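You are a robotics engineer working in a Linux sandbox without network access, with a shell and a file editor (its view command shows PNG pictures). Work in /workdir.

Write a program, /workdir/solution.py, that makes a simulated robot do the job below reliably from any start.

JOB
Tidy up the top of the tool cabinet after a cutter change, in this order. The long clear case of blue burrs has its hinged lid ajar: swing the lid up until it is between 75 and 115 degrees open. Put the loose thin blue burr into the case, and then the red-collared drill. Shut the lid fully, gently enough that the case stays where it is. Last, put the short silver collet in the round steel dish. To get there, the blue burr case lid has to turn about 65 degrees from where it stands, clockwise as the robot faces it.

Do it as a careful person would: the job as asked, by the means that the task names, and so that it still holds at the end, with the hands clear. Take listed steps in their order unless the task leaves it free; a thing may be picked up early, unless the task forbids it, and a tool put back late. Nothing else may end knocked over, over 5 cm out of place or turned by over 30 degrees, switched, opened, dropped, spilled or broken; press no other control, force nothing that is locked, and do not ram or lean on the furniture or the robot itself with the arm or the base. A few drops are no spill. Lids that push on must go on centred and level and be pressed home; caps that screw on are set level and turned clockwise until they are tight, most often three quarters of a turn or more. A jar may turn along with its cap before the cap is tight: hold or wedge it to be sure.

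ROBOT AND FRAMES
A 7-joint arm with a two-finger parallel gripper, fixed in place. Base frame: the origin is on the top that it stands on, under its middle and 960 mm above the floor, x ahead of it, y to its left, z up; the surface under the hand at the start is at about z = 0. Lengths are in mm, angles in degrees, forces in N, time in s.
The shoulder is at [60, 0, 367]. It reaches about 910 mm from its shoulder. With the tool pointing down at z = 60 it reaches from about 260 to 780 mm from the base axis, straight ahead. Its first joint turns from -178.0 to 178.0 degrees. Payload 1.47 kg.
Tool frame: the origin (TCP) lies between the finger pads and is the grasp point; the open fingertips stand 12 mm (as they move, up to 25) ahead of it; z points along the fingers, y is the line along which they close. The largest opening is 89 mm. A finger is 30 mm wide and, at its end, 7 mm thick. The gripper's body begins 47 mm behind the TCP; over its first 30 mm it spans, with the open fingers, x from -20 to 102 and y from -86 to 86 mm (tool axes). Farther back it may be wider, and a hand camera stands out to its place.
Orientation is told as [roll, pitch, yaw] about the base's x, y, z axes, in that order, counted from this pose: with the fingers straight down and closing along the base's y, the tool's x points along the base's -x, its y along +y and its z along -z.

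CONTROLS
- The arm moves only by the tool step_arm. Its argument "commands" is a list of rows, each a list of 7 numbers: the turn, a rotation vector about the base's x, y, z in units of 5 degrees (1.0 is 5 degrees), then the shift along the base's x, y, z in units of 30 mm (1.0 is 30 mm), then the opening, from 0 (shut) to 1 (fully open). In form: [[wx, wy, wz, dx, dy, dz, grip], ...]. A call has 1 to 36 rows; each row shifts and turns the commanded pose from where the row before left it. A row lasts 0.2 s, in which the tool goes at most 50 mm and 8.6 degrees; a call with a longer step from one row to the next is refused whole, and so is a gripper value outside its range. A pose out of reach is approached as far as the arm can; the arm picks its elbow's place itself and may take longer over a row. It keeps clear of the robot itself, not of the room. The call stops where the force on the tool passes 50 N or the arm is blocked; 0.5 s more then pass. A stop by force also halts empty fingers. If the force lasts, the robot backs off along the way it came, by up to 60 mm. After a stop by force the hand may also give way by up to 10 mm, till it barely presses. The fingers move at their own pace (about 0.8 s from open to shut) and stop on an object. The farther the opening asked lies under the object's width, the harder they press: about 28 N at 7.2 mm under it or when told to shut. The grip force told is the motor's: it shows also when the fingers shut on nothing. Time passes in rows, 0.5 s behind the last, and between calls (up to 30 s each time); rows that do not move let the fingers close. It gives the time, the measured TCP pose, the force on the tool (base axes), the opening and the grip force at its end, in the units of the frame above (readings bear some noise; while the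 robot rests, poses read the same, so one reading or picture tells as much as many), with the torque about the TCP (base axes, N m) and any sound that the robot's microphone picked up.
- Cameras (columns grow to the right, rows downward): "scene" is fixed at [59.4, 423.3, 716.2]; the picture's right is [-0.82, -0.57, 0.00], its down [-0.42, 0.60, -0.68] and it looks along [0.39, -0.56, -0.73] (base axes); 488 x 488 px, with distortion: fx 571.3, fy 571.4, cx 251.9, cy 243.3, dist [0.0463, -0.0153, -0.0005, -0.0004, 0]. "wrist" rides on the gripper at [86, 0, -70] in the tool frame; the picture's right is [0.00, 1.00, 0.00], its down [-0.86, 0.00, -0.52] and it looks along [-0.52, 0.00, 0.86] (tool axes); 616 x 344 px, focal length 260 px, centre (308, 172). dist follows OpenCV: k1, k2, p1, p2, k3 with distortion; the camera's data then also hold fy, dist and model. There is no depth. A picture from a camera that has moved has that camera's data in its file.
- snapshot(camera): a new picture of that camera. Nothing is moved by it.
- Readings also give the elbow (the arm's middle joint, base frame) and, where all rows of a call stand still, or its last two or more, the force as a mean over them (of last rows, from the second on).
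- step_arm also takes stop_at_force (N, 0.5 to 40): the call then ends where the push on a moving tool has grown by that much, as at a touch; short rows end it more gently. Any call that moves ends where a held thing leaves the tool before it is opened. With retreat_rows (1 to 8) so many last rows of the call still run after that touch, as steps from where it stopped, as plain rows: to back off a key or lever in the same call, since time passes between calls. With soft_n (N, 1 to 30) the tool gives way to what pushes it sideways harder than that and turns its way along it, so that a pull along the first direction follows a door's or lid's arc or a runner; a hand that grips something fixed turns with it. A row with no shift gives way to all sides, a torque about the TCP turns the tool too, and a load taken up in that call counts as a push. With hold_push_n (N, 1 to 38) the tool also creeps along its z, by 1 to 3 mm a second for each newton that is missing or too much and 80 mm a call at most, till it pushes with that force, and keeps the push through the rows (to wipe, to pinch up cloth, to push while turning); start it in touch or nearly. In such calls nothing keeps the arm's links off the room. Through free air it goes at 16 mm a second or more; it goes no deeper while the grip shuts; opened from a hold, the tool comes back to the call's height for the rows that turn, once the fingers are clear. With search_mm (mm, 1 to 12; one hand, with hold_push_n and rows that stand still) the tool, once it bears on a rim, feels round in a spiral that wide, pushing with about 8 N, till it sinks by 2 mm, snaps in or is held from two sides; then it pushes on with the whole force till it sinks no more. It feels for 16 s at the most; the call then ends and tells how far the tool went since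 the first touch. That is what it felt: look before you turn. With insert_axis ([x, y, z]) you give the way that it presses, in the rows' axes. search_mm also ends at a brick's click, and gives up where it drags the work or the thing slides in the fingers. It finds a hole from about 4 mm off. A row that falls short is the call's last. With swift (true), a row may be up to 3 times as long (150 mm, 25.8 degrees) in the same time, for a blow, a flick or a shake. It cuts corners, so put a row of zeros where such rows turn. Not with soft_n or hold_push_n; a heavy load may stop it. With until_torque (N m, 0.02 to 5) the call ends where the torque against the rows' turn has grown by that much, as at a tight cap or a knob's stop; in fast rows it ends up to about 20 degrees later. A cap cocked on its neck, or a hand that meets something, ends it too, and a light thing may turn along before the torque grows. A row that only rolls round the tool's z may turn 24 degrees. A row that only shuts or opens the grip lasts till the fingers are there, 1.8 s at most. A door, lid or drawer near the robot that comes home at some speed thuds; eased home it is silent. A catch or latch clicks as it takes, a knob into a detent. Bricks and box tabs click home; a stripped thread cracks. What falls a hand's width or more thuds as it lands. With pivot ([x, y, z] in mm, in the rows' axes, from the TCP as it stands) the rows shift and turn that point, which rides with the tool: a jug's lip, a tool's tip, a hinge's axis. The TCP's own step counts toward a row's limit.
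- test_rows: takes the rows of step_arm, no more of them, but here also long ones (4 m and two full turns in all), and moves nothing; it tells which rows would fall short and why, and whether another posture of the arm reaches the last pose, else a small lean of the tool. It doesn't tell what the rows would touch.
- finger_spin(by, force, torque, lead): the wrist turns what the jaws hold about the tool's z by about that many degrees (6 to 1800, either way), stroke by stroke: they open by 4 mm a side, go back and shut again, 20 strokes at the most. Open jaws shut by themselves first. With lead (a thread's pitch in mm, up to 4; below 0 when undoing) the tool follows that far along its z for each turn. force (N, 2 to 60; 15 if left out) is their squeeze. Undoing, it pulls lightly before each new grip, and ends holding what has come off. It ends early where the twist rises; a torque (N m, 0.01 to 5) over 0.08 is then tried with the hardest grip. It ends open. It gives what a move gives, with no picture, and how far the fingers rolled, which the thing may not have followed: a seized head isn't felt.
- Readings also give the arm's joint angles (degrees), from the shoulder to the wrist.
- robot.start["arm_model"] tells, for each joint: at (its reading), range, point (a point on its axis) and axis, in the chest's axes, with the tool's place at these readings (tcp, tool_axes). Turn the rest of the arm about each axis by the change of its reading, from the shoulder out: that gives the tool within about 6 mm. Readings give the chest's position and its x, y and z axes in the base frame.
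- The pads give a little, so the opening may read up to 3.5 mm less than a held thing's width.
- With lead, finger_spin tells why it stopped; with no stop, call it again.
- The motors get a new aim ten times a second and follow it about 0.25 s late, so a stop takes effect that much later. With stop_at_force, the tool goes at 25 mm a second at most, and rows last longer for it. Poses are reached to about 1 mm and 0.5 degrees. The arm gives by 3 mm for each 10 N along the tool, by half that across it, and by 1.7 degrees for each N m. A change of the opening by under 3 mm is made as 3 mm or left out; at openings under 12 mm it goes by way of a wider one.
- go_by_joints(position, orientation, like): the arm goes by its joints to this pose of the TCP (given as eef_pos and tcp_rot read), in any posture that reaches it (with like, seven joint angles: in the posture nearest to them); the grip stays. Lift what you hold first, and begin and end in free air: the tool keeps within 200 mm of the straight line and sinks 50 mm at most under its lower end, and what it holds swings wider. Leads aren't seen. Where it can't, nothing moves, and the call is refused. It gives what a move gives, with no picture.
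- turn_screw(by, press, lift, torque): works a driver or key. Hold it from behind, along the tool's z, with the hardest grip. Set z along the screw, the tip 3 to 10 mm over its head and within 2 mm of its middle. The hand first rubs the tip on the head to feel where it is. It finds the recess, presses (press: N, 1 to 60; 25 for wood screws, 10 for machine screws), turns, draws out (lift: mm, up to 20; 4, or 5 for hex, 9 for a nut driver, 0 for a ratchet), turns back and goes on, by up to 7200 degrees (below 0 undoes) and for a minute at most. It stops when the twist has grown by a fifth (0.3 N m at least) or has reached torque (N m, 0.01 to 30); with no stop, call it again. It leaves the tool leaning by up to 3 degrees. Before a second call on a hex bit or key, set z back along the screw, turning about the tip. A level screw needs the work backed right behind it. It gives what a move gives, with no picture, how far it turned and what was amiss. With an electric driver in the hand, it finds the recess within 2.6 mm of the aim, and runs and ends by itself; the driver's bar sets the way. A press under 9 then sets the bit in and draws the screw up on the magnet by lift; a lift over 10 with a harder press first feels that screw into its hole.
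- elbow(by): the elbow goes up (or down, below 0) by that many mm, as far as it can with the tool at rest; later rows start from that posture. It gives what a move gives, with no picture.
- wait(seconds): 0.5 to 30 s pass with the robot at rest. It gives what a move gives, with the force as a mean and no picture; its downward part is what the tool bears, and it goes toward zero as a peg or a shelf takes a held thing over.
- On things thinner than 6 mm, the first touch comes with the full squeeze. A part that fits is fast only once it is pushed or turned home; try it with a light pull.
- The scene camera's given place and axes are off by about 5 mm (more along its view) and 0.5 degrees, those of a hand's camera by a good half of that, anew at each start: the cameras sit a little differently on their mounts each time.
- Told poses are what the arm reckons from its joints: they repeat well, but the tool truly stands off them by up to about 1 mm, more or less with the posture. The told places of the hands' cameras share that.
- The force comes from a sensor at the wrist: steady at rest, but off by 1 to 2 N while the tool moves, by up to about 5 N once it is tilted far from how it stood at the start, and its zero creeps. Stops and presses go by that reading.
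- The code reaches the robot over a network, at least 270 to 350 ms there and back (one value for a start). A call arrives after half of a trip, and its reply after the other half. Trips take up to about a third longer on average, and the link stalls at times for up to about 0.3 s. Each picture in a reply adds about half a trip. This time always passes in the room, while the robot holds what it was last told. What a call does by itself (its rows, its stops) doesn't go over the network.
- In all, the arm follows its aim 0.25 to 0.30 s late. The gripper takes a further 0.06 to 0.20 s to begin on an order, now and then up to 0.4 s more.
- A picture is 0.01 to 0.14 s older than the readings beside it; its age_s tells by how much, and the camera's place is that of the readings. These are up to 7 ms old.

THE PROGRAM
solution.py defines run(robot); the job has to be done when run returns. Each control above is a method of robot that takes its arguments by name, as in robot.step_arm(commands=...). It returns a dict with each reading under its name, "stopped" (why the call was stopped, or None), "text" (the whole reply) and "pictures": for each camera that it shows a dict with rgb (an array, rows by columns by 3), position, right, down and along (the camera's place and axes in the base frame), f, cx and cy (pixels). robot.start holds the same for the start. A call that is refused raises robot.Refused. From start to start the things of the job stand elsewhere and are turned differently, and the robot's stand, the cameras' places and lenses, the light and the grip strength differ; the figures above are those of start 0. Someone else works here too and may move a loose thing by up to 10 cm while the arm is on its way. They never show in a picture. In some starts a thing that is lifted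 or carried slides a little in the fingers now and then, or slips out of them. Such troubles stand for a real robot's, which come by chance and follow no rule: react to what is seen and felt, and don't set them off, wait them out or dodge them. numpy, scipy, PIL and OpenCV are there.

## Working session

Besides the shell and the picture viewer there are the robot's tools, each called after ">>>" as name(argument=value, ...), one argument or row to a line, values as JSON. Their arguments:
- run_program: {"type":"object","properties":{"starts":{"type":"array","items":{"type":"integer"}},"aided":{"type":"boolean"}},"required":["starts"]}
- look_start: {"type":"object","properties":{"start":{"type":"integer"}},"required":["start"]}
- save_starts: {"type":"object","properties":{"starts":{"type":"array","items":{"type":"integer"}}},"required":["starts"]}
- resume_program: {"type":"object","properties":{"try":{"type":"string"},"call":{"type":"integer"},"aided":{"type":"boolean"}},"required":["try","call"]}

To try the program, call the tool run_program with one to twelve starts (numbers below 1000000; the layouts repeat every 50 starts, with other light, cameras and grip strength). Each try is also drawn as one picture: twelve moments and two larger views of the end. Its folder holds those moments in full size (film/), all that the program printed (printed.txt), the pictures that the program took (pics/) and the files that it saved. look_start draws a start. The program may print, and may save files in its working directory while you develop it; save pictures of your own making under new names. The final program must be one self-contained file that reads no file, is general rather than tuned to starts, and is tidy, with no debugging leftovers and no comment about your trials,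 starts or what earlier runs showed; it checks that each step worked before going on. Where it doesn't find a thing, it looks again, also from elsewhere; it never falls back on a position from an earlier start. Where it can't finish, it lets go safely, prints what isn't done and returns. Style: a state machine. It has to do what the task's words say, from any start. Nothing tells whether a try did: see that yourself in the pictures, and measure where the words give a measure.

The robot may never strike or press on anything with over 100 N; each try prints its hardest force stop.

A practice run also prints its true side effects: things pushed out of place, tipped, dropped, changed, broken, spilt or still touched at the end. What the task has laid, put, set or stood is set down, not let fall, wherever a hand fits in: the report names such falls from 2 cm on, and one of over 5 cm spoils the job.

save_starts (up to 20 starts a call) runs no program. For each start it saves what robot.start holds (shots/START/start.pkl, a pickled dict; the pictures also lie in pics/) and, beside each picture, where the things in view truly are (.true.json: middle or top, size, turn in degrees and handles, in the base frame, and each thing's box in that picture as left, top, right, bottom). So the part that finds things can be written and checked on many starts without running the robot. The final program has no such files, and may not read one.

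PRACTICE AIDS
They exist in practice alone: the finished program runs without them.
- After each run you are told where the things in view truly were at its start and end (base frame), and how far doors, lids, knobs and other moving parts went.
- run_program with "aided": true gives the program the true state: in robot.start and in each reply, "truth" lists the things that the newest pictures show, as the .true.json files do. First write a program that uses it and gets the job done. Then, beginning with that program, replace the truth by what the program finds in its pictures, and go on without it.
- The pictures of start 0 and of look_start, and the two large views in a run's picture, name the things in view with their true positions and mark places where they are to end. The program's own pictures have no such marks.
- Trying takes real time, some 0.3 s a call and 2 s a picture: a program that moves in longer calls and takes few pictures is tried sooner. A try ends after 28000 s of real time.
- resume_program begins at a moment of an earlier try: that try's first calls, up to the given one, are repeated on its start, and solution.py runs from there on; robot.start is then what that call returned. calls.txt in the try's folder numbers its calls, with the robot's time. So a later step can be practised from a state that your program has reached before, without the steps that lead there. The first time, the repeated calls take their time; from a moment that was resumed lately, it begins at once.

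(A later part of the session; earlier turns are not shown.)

```bash
cd /workdir; ls; wc -l src/*.py solution.py; cat mk.sh; cat src/head.py src/hand.py
```

```text
dev
eyes.txt
mk.sh
pics
runs
shots
show_truth.py
solution.py
src
start0
tbl.py
   156 src/hand.py
   110 src/head.py
   529 src/job.py
   547 src/see.py
  1417 solution.py
  2759 total
#!/bin/sh
cd /workdir
case $1 in
aid) cat src/head.py src/hand.py src/job.py dev/spy.py dev/aid.py > solution.py;;
dev) cat src/head.py src/hand.py src/see.py src/job.py dev/spy.py dev/watch.py > solution.py;;
*) cat src/head.py src/hand.py src/see.py src/job.py > solution.py;;
esac
python3 -c "import solution"
"""Tidy the top of the tool cabinet.

Opens the burr case, lays the blue burr and then the red-collared drill in it,
shuts it, and puts the collet in the steel dish.

Lengths are in mm and angles in degrees, in the base frame unless said otherwise.
"""
from collections import Counter, namedtuple
from copy import copy
from itertools import product

import cv2
import numpy as np
from scipy.ndimage import map_coordinates
from scipy.optimize import least_squares
from scipy.spatial.distance import cdist
from scipy.spatial.transform import Rotation

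# ---------------------------------------------------------------- the things

BURR, DRILL, COLLET, CASE, DISH = "burr", "drill", "collet", "case", "dish"

# The case's own axes: x along the hinge, y toward its front, z up from the mat.
CASE_HALF = (42.0, 25.65)
TRAY_HEIGHT = 8.2
WALL_HEIGHT = 14.0
BED_HEIGHT = 5.5
HINGE = np.array([0.0, -26.7, 8.2])
LID_HALF_WIDTH = 41.8
LID_SPAN = (0.8, 52.2)
LID_FACES = (-0.6, 7.75)
SHUT_HEIGHT = 15.3
FREE_BED = (20.0, 40.0)

DISH_RADIUS, DISH_HEIGHT = 45.5, 21.0
RIM_HEIGHT = 10.0

# Length, greatest radius, and how far the coloured collar sits from the middle toward the tip.
Rod = namedtuple("Rod", "length radius collar")
RODS = {BURR: Rod(38.0, 1.5, 0.0), DRILL: Rod(38.0, 3.5, 9.5), COLLET: Rod(18.0, 5.5, 0.0)}


class Trouble(Exception):
    """A step did not go as planned."""


def wrap(angle, period=360.0):
    return (angle + period / 2) % period - period / 2


def along(angle):
    """The level unit vector with this heading."""
    a = np.radians(angle)
    return np.array([np.cos(a), np.sin(a), 0.0])


def heading_of(vector):
    return np.degrees(np.arctan2(vector[1], vector[0]))


def turned(angle):
    return Rotation.from_euler("z", angle, degrees=True).as_matrix()


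def at_height(point, z):
    return np.array([point[0], point[1], z], float)


def apart(a, b):
    return float(np.hypot(a[0] - b[0], a[1] - b[1]))


class Place(namedtuple("Place", "x y heading lid", defaults=(0.0, 0.0))):
    """Where a thing lies. A rod's heading is toward its tip; only the case has a lid angle."""

    def world(self, points):
        return np.asarray(points, float) @ turned(self.heading).T + [self.x, self.y, 0.0]

    def local(self, points):
        return (np.asarray(points, float) - [self.x, self.y, 0.0]) @ turned(self.heading)


def on_lid(angle, x, reach, lift):
    """A point of the lid, in the case's axes: so far from the hinge and so far off the lid's plane."""
    c, s = along(angle)[:2]
    return HINGE + [x, reach * c - lift * s, reach * s + lift * c]


def case_boxes(case):
    """The eight corners of the tray and the eight of the lid."""
    tray = [[a * CASE_HALF[0], b * CASE_HALF[1], z] for a in (-1, 1) for b in (-1, 1) for z in (0, TRAY_HEIGHT)]
    lid = [on_lid(case.lid, a * LID_HALF_WIDTH, r, h) for a in (-1, 1) for r in LID_SPAN for h in LID_FACES]
    return case.world(tray), case.world(lid)


BOX_EDGES = [(i, i | bit) for i in range(8) for bit in (1, 2, 4) if not i & bit]


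def body_points(kind, place):
    """Points on the parts of a thing that a finger coming from above would meet."""
    if kind == CASE:
        tray, lid = case_boxes(place)
        tray[:, 2] = WALL_HEIGHT
        return np.vstack([np.linspace(box[i], box[j], 22) for box in (tray, lid) for i, j in BOX_EDGES])
    if kind == DISH:
        return place.world([at_height(DISH_RADIUS * along(a), DISH_HEIGHT) for a in range(0, 360, 5)])
    rod = RODS[kind]
    return place.world([[s, side * rod.radius, 2 * rod.radius]
                        for s in np.linspace(-rod.length / 2, rod.length / 2, 9) for side in (-1, 1)])


# ---------------------------------------------------------------- the hand
#
# A pose is [x, y, z, roll, pitch, facing]: facing is the heading of the tool's x, the camera's
# side, and is kept unwrapped so that it tells how far the wrist is wound.

FULL_GAP = 88.8
ARM_AXIS = np.array([60.0, 0.0, 0.0])
PLATE_EDGE, PLATE_SIDES = 140.0, (-130.0, 220.0)
WRIST_RANGE = 155.0
DOWN = np.diag([1.0, -1.0, -1.0])
TOLD_ZERO = np.diag([-1.0, 1.0, -1.0])

# A finger's shape: height over its tip, half its width, and its thickness.
FINGER = np.array([[0, 15, 7.5], [14, 15, 14], [38, 15, 15], [46, 17, 20], [56, 20, 28], [62, 20, 44]])
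CAMERA_AT = np.array([86.0, 0.0, -70.0])


def pose(point, facing, roll=0.0, pitch=0.0):
    return np.array([*point, roll, pitch, facing], float)


def raised(q, z):
    return np.r_[q[:2], z, q[3:]]


def tool_axes(q):
    return Rotation.from_euler("yxz", q[[4, 3, 5]], degrees=True).as_matrix() @ DOWN


def pose_by(spot, point, facing, roll=0.0, pitch=0.0):
    """The pose that brings a spot of the tool (in tool axes) to a point."""
    q = pose(point, facing, roll, pitch)
    q[:3] -= tool_axes(q) @ spot
    return q


def outward(point):
    """The facing at which the wrist is in the middle of its range."""
    return heading_of(np.asarray(point[:2]) - ARM_AXIS[:2])


def easiest(facing, point, period=360.0):
    return outward(point) + wrap(facing - outward(point), period)


def beside_plate(spot, margin):
    """Whether a spot is within a margin of the plate that the robot stands on."""
    return spot[0] < PLATE_EDGE + margin and PLATE_SIDES[0] - margin < spot[1] < PLATE_SIDES[1] + margin


def tip_length(gap):
    """How far the fingertips stand ahead of the TCP."""
    return float(np.interp(gap, [0, 10, 27, 38, 48, 67, FULL_GAP], [24.6, 25.2, 25.2, 24.5, 23.4, 19.4, 12.3]))


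def clearance(q, gap, points):
    """The least sideways distance between upright fingers at this pose and these points."""
    x, y, z = ((points - q[:3]) @ tool_axes(q)).T
    up = tip_length(gap) - z
    dx = np.abs(x) - np.interp(up, FINGER[:, 0], FINGER[:, 1])
    dy = np.abs(y) - np.interp(up, FINGER[:, 0], FINGER[:, 2]) - gap / 2
    distance = np.hypot(np.maximum(dx, 0), np.maximum(dy, 0)) + np.minimum(np.maximum(dx, dy), 0)
    return float(distance[up > -2].min(initial=99.0))


class Hand:
    """Moves the tool through poses and raises Trouble where a move ends early."""

    def __init__(self, robot):
        self.robot = robot
        self.asked_gap = min(robot.start["finger_gap"], FULL_GAP)
        self._read(robot.start, 0.0)
        self.aim = self.pose

    def _read(self, reply, facing):
        told = Rotation.from_euler("xyz", reply["tcp_rot"], degrees=True).as_matrix() @ TOLD_ZERO
        pitch, roll, seen = Rotation.from_matrix(told @ DOWN).as_euler("yxz", degrees=True)
        self.pose = pose(reply["eef_pos"], facing + wrap(seen - facing), roll, pitch)
        self.gap = reply["finger_gap"]
        self.text = reply["text"]

    def _row(self, a, b):
        turn = Rotation.from_matrix(tool_axes(b) @ tool_axes(a).T).as_rotvec(degrees=True)
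        return [*(turn / 5).tolist(), *((b - a)[:3] / 30).tolist(), float(self.asked_gap / FULL_GAP)]

    def _steps(self, poses, step, turn):
        steps = [self.aim]
        for q in poses:
            change = q - steps[-1]
            count = max(1, np.ceil(np.linalg.norm(change[:3]) / step), np.ceil(np.abs(change[3:]).sum() / turn))
            steps += list(np.linspace(steps[-1], q, int(count) + 1)[1:])
        return steps

    def _send(self, steps, **options):
        """Runs the steps; returns why they were stopped, or None."""
        for first in range(0, len(steps) - 1, 36):
            part = steps[first:first + 37]
            reply = self.robot.step_arm(commands=[self._row(a, b) for a, b in zip(part, part[1:])], **options)
            self._read(reply, (part[0][5] + part[-1][5]) / 2)
            self.aim = part[-1]
            miss = self.pose - self.aim
            if reply["stopped"] or np.linalg.norm(miss[:3]) > 8 or np.abs(miss[3:]).max() > 4:
                self.aim = self.pose
                return reply["stopped"] or "the arm fell short"
        return None

    def move(self, *poses, gap=None, step=40.0, turn=8.0):
        if gap is not None:
            self.asked_gap = gap
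        stop = self._send(self._steps(poses, step, turn))
        if stop:
            raise Trouble(stop)

    def shift(self, offset, step=10.0):
        self.move(self.aim + [*offset, 0, 0, 0], step=step)

    def rise(self, z, step=20.0):
        if self.aim[2] < z - 2:
            self.move(raised(self.aim, z), step=step)

    def set_gap(self, gap):
        self.move(self.aim, self.aim, gap=gap)

    def shut(self):
        """Shuts the fingers; a jolt as they meet the thing is no reason to stop short."""
        self.asked_gap = 0.0
        if self._send([self.aim] * 3):
            self.set_gap(0.0)

    def feel(self, q, force=2.5, step=1.5):
        """Goes slowly toward a pose; tells whether it touched something on the way."""
        stop = self._send(self._steps([q], step, 2.0), stop_at_force=force)
        if stop and "force" not in stop:
            raise Trouble(stop)
        return stop is not None

    def reaches(self, *poses):
        steps = self._steps(poses, 400.0, 90.0)
        rows = [self._row(a, b) for a, b in zip(steps, steps[1:])]
        return "every row is in reach" in self.robot.test_rows(commands=rows)["text"]

    def unwind(self, q):
        """Goes to a pose high above the mat by the joints, elbow up and the wrist unwound."""
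        told = Rotation.from_matrix(tool_axes(q) @ TOLD_ZERO).as_euler("xyz", degrees=True)
        like = [outward(q), 0, 0, 120, 0, 55, outward(q) - q[5]]
        reply = self.robot.go_by_joints(position=q[:3].tolist(), orientation=told.tolist(),
                                        like=[float(v) for v in like])
        self._read(reply, q[5])
        self.aim = self.pose if reply["stopped"] else q
        if reply["stopped"]:
            raise Trouble(reply["stopped"])

    def tip_height(self):
        return self.pose[2] - tip_length(self.gap)
```

```bash
cd /workdir; cat src/job.py
```

```text
# ---------------------------------------------------------------- the job

LOW_Z = 65.0
SAFE_Z = 105.0
LOOK_Z = 130.0
WIDE_Z = 230.0
CARRY_TIP = 26.0
KEEP_OFF_CASE = 100.0
LID_AIM, LID_GOOD, LID_LIMIT = 104.0, (97.0, 112.0), 150.0
HOOK_GAP = 67.0
HOOK_REACH = 46.0

# How a rod is pinched: the tool's facing from the rod's heading, the openings and the shifts along
# the tool's x to choose from, how far the tips press on the mat, and the openings that show a hold.
Pinch = namedtuple("Pinch", "turn gaps shifts press held")
SIDE_PINCH = {
    BURR: Pinch(0.0, (16.0, 13.0), (0.0, 6.0, -6.0, 12.0, -12.0, 18.0, -18.0, 24.0, -24.0), 3.5, (1.0, 5.0)),
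    DRILL: Pinch(0.0, (22.0, 16.0), (5.0, 9.0, 0.0, 15.0, -6.0, 21.0, -14.0, -22.0), -0.8, (1.5, 9.0)),
    COLLET: Pinch(0.0, (32.0, 24.0), (0.0, 8.0, -8.0, 14.0, -14.0), -1.2, (6.5, 21.0)),
}
CARRY_PINCH = {
    BURR: Pinch(90.0, (48.0, 45.0), (0.0, 6.0, -6.0), 0.8, (34.0, 41.0)),
    DRILL: SIDE_PINCH[DRILL]._replace(shifts=(5.0, 9.0, 0.0), held=(4.5, 9.0)),
    COLLET: SIDE_PINCH[COLLET],
}
Grasp = namedtuple("Grasp", "cost pose gap")

STEPS = {
    "open": "open the lid",
    BURR: "put the blue burr in the case",
    DRILL: "put the red-collared drill in the case",
    "shut": "shut the lid",
    COLLET: "put the collet in the dish",
}
MOST_VISITS = 9


def detour(start, goal, centre):
    """Level way points from start to goal that keep off a disc round the centre."""
    a, b = at_height(start, 0) - at_height(centre, 0), at_height(goal, 0) - at_height(centre, 0)
    sweep = wrap(heading_of(b) - heading_of(a))
    ra, rb = (max(np.linalg.norm(v), KEEP_OFF_CASE) for v in (a, b))
    points = []
    for share in np.linspace(0, 1, int(abs(sweep) // 15) + 2):
        if 1 < abs(sweep) < 179:
            s = np.sin(np.radians([sweep * (1 - share), sweep * share, sweep]))
            straight = s[2] / (s[0] / ra + s[1] / rb)
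        else:
            straight = {0: ra, 1: rb}.get(share, 0.0)
        points.append(at_height(centre, 0) + max(straight, KEEP_OFF_CASE) * along(heading_of(a) + sweep * share))
    return points + [at_height(goal, 0)]


def twist_limit(spot):
    """How far the camera may be turned from outward; near the robot it must not point at it."""
    return 95.0 if beside_plate(spot, 130.0) else WRIST_RANGE


def within_reach(spot):
    """The nearest spot that the upright hand can hover over."""
    direction, distance = along(outward(spot)), np.clip(apart(spot, ARM_AXIS), 230.0, 560.0)
    while beside_plate(ARM_AXIS + distance * direction, 70.0):
        distance += 5.0
    return ARM_AXIS + distance * direction


class Job:
    """The state machine: each state is a method that returns the name of the next one."""

    def __init__(self, robot):
        self.robot = robot
        self.hand = Hand(robot)
        self.eyes = Eyes(robot, self.hand)
        self.todo = list(STEPS)
        self.visits = Counter()
        self.places = {}
        self.bed = {}
        self.rim = self.blocked = np.empty((0, 3))
        self.view = None
        self.held = None
        self.held_as = None
        self.mat = 0.0

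    def run(self):
        state = "survey"
        while state:
            if self.todo and state != "choose":
                self.visits[state, self.todo[0]] += 1
                if self.visits[state, self.todo[0]] > MOST_VISITS:
                    state = "finish"
            try:
                state = getattr(self, state)()
            except (Trouble, self.robot.Refused) as trouble:
                print(f"{state}: {trouble}")
                state = None if state == "finish" else "recover"
        for step in self.todo:
            print("Not done:", STEPS[step])
        if not self.todo:
            print("Done.")

    # ---- states

    def survey(self):
        self.glance(CASE, DISH, BURR, DRILL, COLLET)
        self.start_over(self.places.get(CASE, self.hand.pose))
        self.glance(*[kind for kind in (CASE, DISH, BURR, DRILL, COLLET) if kind not in self.places])
        return "choose"

    def choose(self):
        if not self.todo:
            return "finish"
        return {"open": "open_lid", "shut": "shut_lid"}.get(self.todo[0], "pick")

    def open_lid(self):
        case = self.study_case()
        if LID_GOOD[0] <= case.lid <= LID_GOOD[1]:
            return self.tick("open")
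        if case.lid > LID_LIMIT:
            return "finish"
        if case.lid > LID_AIM:
            self.push_lid(case, LID_AIM + 4)
            self.hand.rise(SAFE_Z)
        else:
            self.hook_lid(case)
        return "open_lid"

    def pick(self):
        kind = self.todo[0]
        if kind == COLLET:
            self.locate(DISH)
        rod = self.locate(kind)
        self.note_neighbours(kind)
        if self.plan_grasp(kind, rod, CARRY_PINCH[kind]) is None:
            return "make_room"
        if not self.take(kind, CARRY_PINCH[kind]):
            return "pick"
        self.hand.move(raised(self.hand.aim, self.mat + CARRY_TIP + tip_length(self.hand.gap)), step=7.0)
        return "lay_in_dish" if kind == COLLET else "lay_in_case"

    def make_room(self):
        """Slides and turns a rod on the mat to where it can be pinched as its goal needs it."""
        kind, hand = self.todo[0], self.hand
        if self.take(kind, SIDE_PINCH[kind]):
            hand.move(raised(hand.aim, self.mat + tip_length(hand.gap) + 2), step=3.0)
            goal, self.places[kind] = self.way_out(kind)
            hand.feel(goal, force=5.0, step=4.0)
            self.let_go()
            self.blocked = np.empty((0, 3))
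        return "pick"

    def lay_in_case(self):
        kind, hand = self.todo[0], self.hand
        across, forward = self.free_slot(kind)
        case = self.places[CASE]
        facing = self.facing_in_case(kind, self.held_as.heading)
        self.carry(case.world([across, 65.0, 0.0]), facing)
        if self.eyes.find(CASE, self.eyes.wrist(), self.places, 5.0) is None:
            self.look_again_at_case()
            return "lay_in_case"

        def over_slot(rod, height):
            turn = wrap(case.heading + 90 - rod.heading - facing, 180)
            point = case.world([across, forward, self.mat + height])
            return pose_by([rod.x, 0.0, tip_length(hand.gap)], point, facing + turn)

        hand.move(over_slot(self.held_as, CARRY_TIP), step=12.0)
        self.check_hold()
        rod = self.eyes.in_hand(kind, self.eyes.wrist(), self.held_as)
        hand.move(over_slot(rod, CARRY_TIP), over_slot(rod, WALL_HEIGHT + 1.5), step=4.0)
        self.let_go()
        return "check_case"

    def check_case(self):
        kind = self.todo[0]
        case = self.locate(CASE)
        inside = self.eyes.in_case(kind, self.view, case)
        if inside is None:
            return "pick"
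        self.bed[kind] = inside
        del self.places[kind]
        return self.tick(kind)

    def shut_lid(self):
        case, hand = self.locate(CASE), self.hand
        if case.lid > LID_LIMIT:
            return "finish"
        if case.lid > 12:
            self.push_lid(case, 10.0)
        else:
            self.travel(pose(case.world([0.0, 10.0, SAFE_Z]), easiest(case.heading, case, 180)), 0.0)
            hand.move(raised(hand.aim, SHUT_HEIGHT + 12 + tip_length(0)))
        home = self.mat + SHUT_HEIGHT + tip_length(0)
        clicked = "click" in hand.text
        for force in (3.0, 8.0):
            hand.feel(raised(hand.aim, home - 6), force, step=1.0)
            clicked = clicked or "click" in hand.text
            if clicked:
                break
        level = hand.pose[2] < home + 1.0
        hand.rise(SAFE_Z)
        if (clicked or level) and self.locate(CASE).lid < 6:
            return self.tick("shut")
        raise Trouble("the lid is not shut")

    def lay_in_dish(self):
        hand, dish = self.hand, self.places[DISH]
        twist = 0.0 if beside_plate(dish, 160.0) else np.clip(hand.pose[5] - outward(hand.pose), -90, 90)
        facing = outward(dish) + twist
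        toward = at_height(dish, 0) - at_height(hand.pose, 0)
        self.carry(at_height(dish, 0) - toward * min(1.0, 30.0 / np.linalg.norm(toward)), facing)
        dish = self.eyes.find(DISH, self.eyes.wrist(), self.places, 40.0)
        if dish is None:
            raise Trouble("the dish is not where it was")
        self.places[DISH] = dish
        lean = 8.0 if apart(dish, ARM_AXIS) < 170 else 0.0
        spot = [0.0, 0.0, tip_length(hand.gap)]
        hand.move(pose_by(spot, at_height(dish, self.mat + CARRY_TIP), facing, pitch=lean), step=12.0)
        hand.feel(pose_by(spot, at_height(dish, self.mat + 8.0 + lean / 4), facing, pitch=lean), step=3.0)
        self.let_go()
        return "check_dish"

    def check_dish(self):
        dish = self.locate(DISH)
        return self.tick(COLLET) if self.eyes.in_dish(self.view, dish) else "pick"

    def recover(self):
        """Sets down what is held and starts afresh, with a look whether it has reached its goal anyway."""
        carried = self.held is not None
        self.put_down()
        self.start_over(self.hand.pose)
        if carried:
            return "check_dish" if self.todo[0] == COLLET else "check_case"
        return "choose"

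    def finish(self):
        self.put_down()
        self.hand.rise(WIDE_Z)
        return None

    def tick(self, step):
        self.todo.remove(step)
        self.blocked = np.empty((0, 3))
        return "choose"

    # ---- finding things

    def start_over(self, spot):
        """Brings the arm high up into its easiest posture, near a spot."""
        hand = self.hand
        hand.rise(WIDE_Z)
        home = pose(at_height(ARM_AXIS + 400 * along(outward(spot)), WIDE_Z), outward(spot))
        try:
            hand.unwind(home)
        except self.robot.Refused:
            hand.move(home)

    def glance(self, *kinds):
        """Takes rough places of things from the scene camera."""
        if kinds:
            self.places.update(self.eyes.survey(kinds, self.places))

    def travel(self, q, gap=None):
        self.hand.rise(SAFE_Z)
        over = raised(q, max(q[2], SAFE_Z))
        self.hand.move(*([over] if q[2] >= SAFE_Z else [over, q]), gap=gap)

    def look_at(self, spot, z=LOOK_Z, twist=None):
        spot = within_reach(spot)
        if twist is None:
            twist = np.clip(self.hand.pose[5] - outward(self.hand.pose), -90, 90)
        self.travel(pose(at_height(spot, z), outward(spot) + twist), FULL_GAP)
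        self.view = self.eyes.wrist()
        return self.view

    def lookouts(self, kind):
        """Spots, heights and twists of the wrist to look from, the likeliest first."""
        if kind in self.places:
            yield self.places[kind], LOOK_Z, None
            yield self.places[kind], WIDE_Z, 0.0
        self.glance(kind)
        if kind in self.places:
            yield self.places[kind], LOOK_Z, 60.0
        if self.places:
            middle = np.mean([place[:2] for place in self.places.values()], axis=0)
            for angle in range(0, 360, 60):
                yield at_height(middle, 0) + 150 * along(angle), WIDE_Z, 0.0
        for angle in (0, 35, 70, -35, -70, -105):
            yield ARM_AXIS + 380 * along(angle), WIDE_Z + 60, 0.0

    def locate(self, kind):
        """Finds a thing with the wrist camera, from close above it."""
        for spot, z, twist in self.lookouts(kind):
            found = self.eyes.search(kind, self.look_at(spot, z, twist), self.places)
            if found is not None and (z > LOOK_Z or apart(within_reach(found), self.hand.pose) > 35):
                found = self.eyes.search(kind, self.look_at(found), {**self.places, kind: found})
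            if found is not None:
                self.places[kind] = found
                return found
        raise Trouble(f"the {kind} is not found")

    def note_neighbours(self, kind):
        """Measures what lies close to a rod in the latest picture."""
        rod = self.places[kind]
        self.rim = rim_near(self.view, rod)
        for other in [k for k in self.places if k not in (kind, CASE) and apart(self.places[k], rod) < 110]:
            self.places[other] = self.eyes.find(other, self.view, self.places, 25.0) or self.places[other]

    def study_case(self):
        """Measures the case; the first time from several sides, which also tells how the camera sits."""
        case = self.locate(CASE)
        if not self.eyes.calibrated:
            views = [self.view] + [self.look_at(case, z, twist) for z, twist in ((110, -80), (190, 0), (110, 80))]
            self.places[CASE] = self.eyes.calibrate(views, case)
        return self.places[CASE]

    def look_again_at_case(self):
        """Measures the case anew from where the hand is, low over the mat and with a rod in it."""
        case = self.eyes.search(CASE, self.eyes.wrist(), self.places)
        if case is None or apart(case, self.places[CASE]) < 3:
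            raise Trouble("the case is not as it was left")
        self.places[CASE] = case._replace(lid=self.places[CASE].lid)

    # ---- the lid

    def hook_lid(self, case):
        """Slips one slanted finger pad under the lid's edge and leads it round the hinge."""
        hand = self.hand
        nearest = easiest(case.heading, case, 180)
        facings = [f for f in (nearest, easiest(nearest + 180, case)) if abs(f - outward(case)) < 130]
        for slant, pitch, facing in product((45.0, 39.0, 33.0), (0.0, 18.0, -18.0), facings):
            before, arc, after = self.hook_path(case, facing, slant, pitch)
            if not hand.reaches(*before, *arc[::5], arc[-1], *after):
                continue
            hand.move(*before, gap=HOOK_GAP)
            if self.eyes.find(CASE, self.eyes.wrist(), self.places, 4.0) is None:
                hand.move(*before[::-1])
            else:
                hand.move(*arc, step=5.0)
                hand.move(*after, step=15.0)
            return
        raise Trouble("the lid's edge is out of reach")

    def hook_path(self, case, facing, slant, pitch):
        side = 1 if abs(wrap(facing - case.heading)) < 90 else -1
        tip = [0.0, -side * HOOK_GAP / 2, tip_length(HOOK_GAP)]

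        def tip_at(angle, back=0.0):
            point = on_lid(angle, 0.0, HOOK_REACH, 0.0) + back * np.array([0.0, *along(slant)[[1, 0]]])
            return pose_by(tip, case.world(point), facing, -side * slant, pitch)

        first, last = case.lid - 8, LID_AIM + 10
        ready = tip_at(first, 22.0)
        upright = pose(at_height(case, LOOK_Z), facing)
        before = [upright, raised(ready, LOOK_Z), ready]
        arc = [tip_at(angle) for angle in np.linspace(first, last, int((last - first) / 3) + 2)]
        after = [tip_at(last - 8), raised(tip_at(last - 8), LOOK_Z), upright]
        return before, arc, after

    def push_lid(self, case, to):
        """Pushes the lid's back with the shut fingertips, round the hinge and down to this angle."""
        facing = easiest(case.heading, case, 180)

        def tip_at(angle, back=0.0):
            face, edge = (on_lid(angle, 0.0, reach, LID_FACES[1]) for reach in (HOOK_REACH - 1, LID_SPAN[1]))
            point = [0.0, min(face[1], edge[1]) - FINGER[0, 2] - back, self.mat + face[2] + tip_length(0)]
            return pose(case.world(point), facing)

        entry = tip_at(case.lid, 18.0)
        self.travel(raised(entry, SAFE_Z), 0.0)
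        if self.eyes.find(CASE, self.eyes.wrist(), self.places, 5.0) is None:
            raise Trouble("the case has moved")
        self.hand.move(entry, step=15.0)
        angles = np.linspace(case.lid, to, int((case.lid - to) / 3) + 2)
        self.hand.move(*[tip_at(angle) for angle in angles], step=4.0)

    # ---- picking and placing

    def obstacles(self, kind):
        others = [body_points(other, place) for other, place in self.places.items() if other != kind]
        return np.vstack([self.blocked, self.rim, *others])

    def facing_in_case(self, kind, held_heading):
        """The facing that lays a rod along the others, tip forward; None if the wrist cannot.

        The burr may lie either way round, but the drill's collar only fits in front of the rack.
        """
        case = self.places[CASE]
        facing = easiest(case.heading + 90 - held_heading, case)
        if abs(facing - outward(case)) < WRIST_RANGE:
            return facing
        return easiest(facing, case, 180) if kind == BURR else None

    def plan_grasp(self, kind, rod, pinch, keep_facing=None):
        """The best pinch that keeps the fingers clear of the neighbours and suits the goal, or None."""
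        points, options = self.obstacles(kind), []
        points = points[np.linalg.norm(points[:, :2] - rod[:2], axis=1) < 90]
        for flip in (0.0, 180.0):
            facing = easiest(rod.heading + pinch.turn + flip, rod)
            twist = abs(facing - outward(rod))
            if twist > twist_limit(rod):
                continue
            if kind != COLLET and pinch is CARRY_PINCH[kind]:
                laid = self.facing_in_case(kind, rod.heading - facing)
                if laid is None:
                    continue
                backward = abs(wrap(laid + rod.heading - facing - self.places[CASE].heading - 90)) > 90
                twist = max(twist, abs(laid - outward(self.places[CASE]))) + 150 * backward
            cost = twist / 90 + 5 * (keep_facing is not None and abs(facing - keep_facing) > 45)
            for (i, gap), (j, shift) in product(enumerate(pinch.gaps), enumerate(pinch.shifts)):
                q = pose(at_height(rod, self.mat + tip_length(gap)) + shift * along(rod.heading + pinch.turn), facing)
                room = clearance(q, gap, points)
                if room > 2.5:
                    options.append(Grasp(cost + i + 0.5 * j - min(room, 8.0), q, gap))
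        return min(options, key=lambda grasp: grasp.cost, default=None)

    def way_out(self, kind):
        """The least shift and turn of the held rod that leave it easy to pinch: the hand's pose and the rod's."""
        rod, start, points = self.places[kind], self.hand.aim, self.obstacles(kind)
        lever = at_height(rod, 0) - at_height(start, 0)

        def rod_at(q):
            middle = q[:3] + turned(q[5] - start[5]) @ lever
            return Place(middle[0], middle[1], rod.heading + q[5] - start[5])

        def room(q):
            return min(clearance(q, 14.0, points), cdist(body_points(kind, rod_at(q))[:, :2], points[:, :2]).min())

        options = []
        for distance, angle, turn in product((10, 25, 40, 65), range(0, 360, 30), (0, -45, 45, -90, 90)):
            goal = start + [*(distance * along(angle)), 0, 0, turn]
            if abs(goal[5] - outward(goal)) > twist_limit(goal) or beside_plate(goal, 70.0):
                continue
            if min(room(q) for q in np.linspace(start, goal, 9)[1:]) >= min(room(start) - 0.5, 3.0):
                grasp = self.plan_grasp(kind, rod_at(goal), CARRY_PINCH[kind])
                if grasp is not None:
                    options.append((distance / 20 + abs(turn) / 60 + 2 * grasp.cost, goal))
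        if not options:
            raise Trouble(f"there is no room round the {kind}")
        goal = min(options, key=lambda option: option[0])[1]
        return goal, rod_at(goal)

    def take(self, kind, pinch):
        """Looks twice more on the way down to a rod, feels for the mat and shuts; tells whether it holds."""
        hand = self.hand
        grasp = self.plan_grasp(kind, self.places[kind], pinch)
        if grasp is None:
            raise Trouble(f"there is no room for the fingers round the {kind}")
        self.travel(raised(grasp.pose, SAFE_Z), grasp.gap)
        for z in (SAFE_Z, LOW_Z):
            if z < SAFE_Z:
                hand.move(raised(grasp.pose, z), gap=grasp.gap, step=20.0)
            view, before = self.eyes.wrist(), self.places[kind]
            if kind == COLLET and z < SAFE_Z:
                rod = before if self.eyes.glints(view, before) else None
            else:
                rod = self.eyes.find(kind, view, self.places, 25.0)
            if rod is None:
                return False
            self.places[kind] = rod
            grasp = self.plan_grasp(kind, rod, pinch, hand.pose[5])
            if grasp is None or apart(rod, before) > 8 or abs(grasp.pose[5] - hand.pose[5]) > 60:
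                return False
        self.feel_for_mat(grasp)
        hand.shift([0.0, 0.0, -pinch.press])
        self.held = pinch
        hand.shut()
        if not pinch.held[0] < hand.gap < pinch.held[1]:
            self.let_go()
            return False
        middle = Place(*hand.aim[[0, 1, 5]]).local(at_height(rod, 0))
        self.held_as = Place(middle[0], 0.0, 90 * np.round(wrap(rod.heading - hand.aim[5]) / 90))
        return True

    def feel_for_mat(self, grasp):
        """Lowers the open fingers till they touch; where they land on something else, the spot is avoided."""
        hand = self.hand
        hand.move(raised(grasp.pose, LOW_Z), raised(grasp.pose, grasp.pose[2] + 24), gap=grasp.gap, step=15.0)
        touched = (hand.feel(raised(grasp.pose, grasp.pose[2] + 5), step=3.0)
                   or hand.feel(raised(grasp.pose, grasp.pose[2] - 6)))
        if touched and hand.tip_height() < 2.5:
            self.mat = hand.tip_height()
            return
        ends = [hand.pose[:3] + side * (grasp.gap / 2 + 9) * along(hand.pose[5] + 90) for side in (-1, 1)]
        self.blocked = np.vstack([self.blocked, *[at_height(end, 1.0) for end in ends]])
        raise Trouble("the fingers did not come down on the mat")

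    def free_slot(self, kind):
        """Where in the case a rod is to lie: across the bed, and forward of the case's middle."""
        if kind == BURR:
            return FREE_BED[0] + 5.5, 1.0
        burr = self.bed[BURR].x
        if burr < 30:
            return (max(burr + 1.5, FREE_BED[0]) + FREE_BED[1]) / 2, -0.5
        return FREE_BED[0] + 5.5, -0.5

    def carry(self, goal, facing):
        """Takes the held thing low over the mat and round the case to the goal."""
        hand = self.hand
        points = detour(hand.pose, goal, self.places[CASE])
        lengths = np.cumsum([0.0] + [apart(a, b) for a, b in zip(points, points[1:])])
        shares = lengths / lengths[-1] if lengths[-1] > 1 else np.linspace(0, 1, len(points))
        start = hand.aim
        hand.move(*[pose(at_height(p, start[2]), start[5] + s * (facing - start[5])) for p, s in zip(points, shares)],
                  step=22.0)
        self.check_hold()

    def check_hold(self):
        if not self.held.held[0] < self.hand.gap < self.held.held[1]:
            raise Trouble("the fingers are empty")

    def let_go(self):
        self.hand.set_gap(max(self.hand.gap + 6, 14.0))
        self.held = None
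        self.hand.shift([0.0, 0.0, 16.0], step=6.0)
        self.hand.rise(SAFE_Z)

    def put_down(self):
        """Sets whatever the fingers still hold down on what is under it."""
        if self.held is None:
            return
        self.places[self.todo[0]] = Place(*self.hand.pose[:2])
        if self.hand.gap > 1:
            self.hand.feel(raised(self.hand.aim, self.mat + tip_length(self.hand.gap) + 1), step=3.0)
        self.let_go()


def run(robot):
    Job(robot).run()
```

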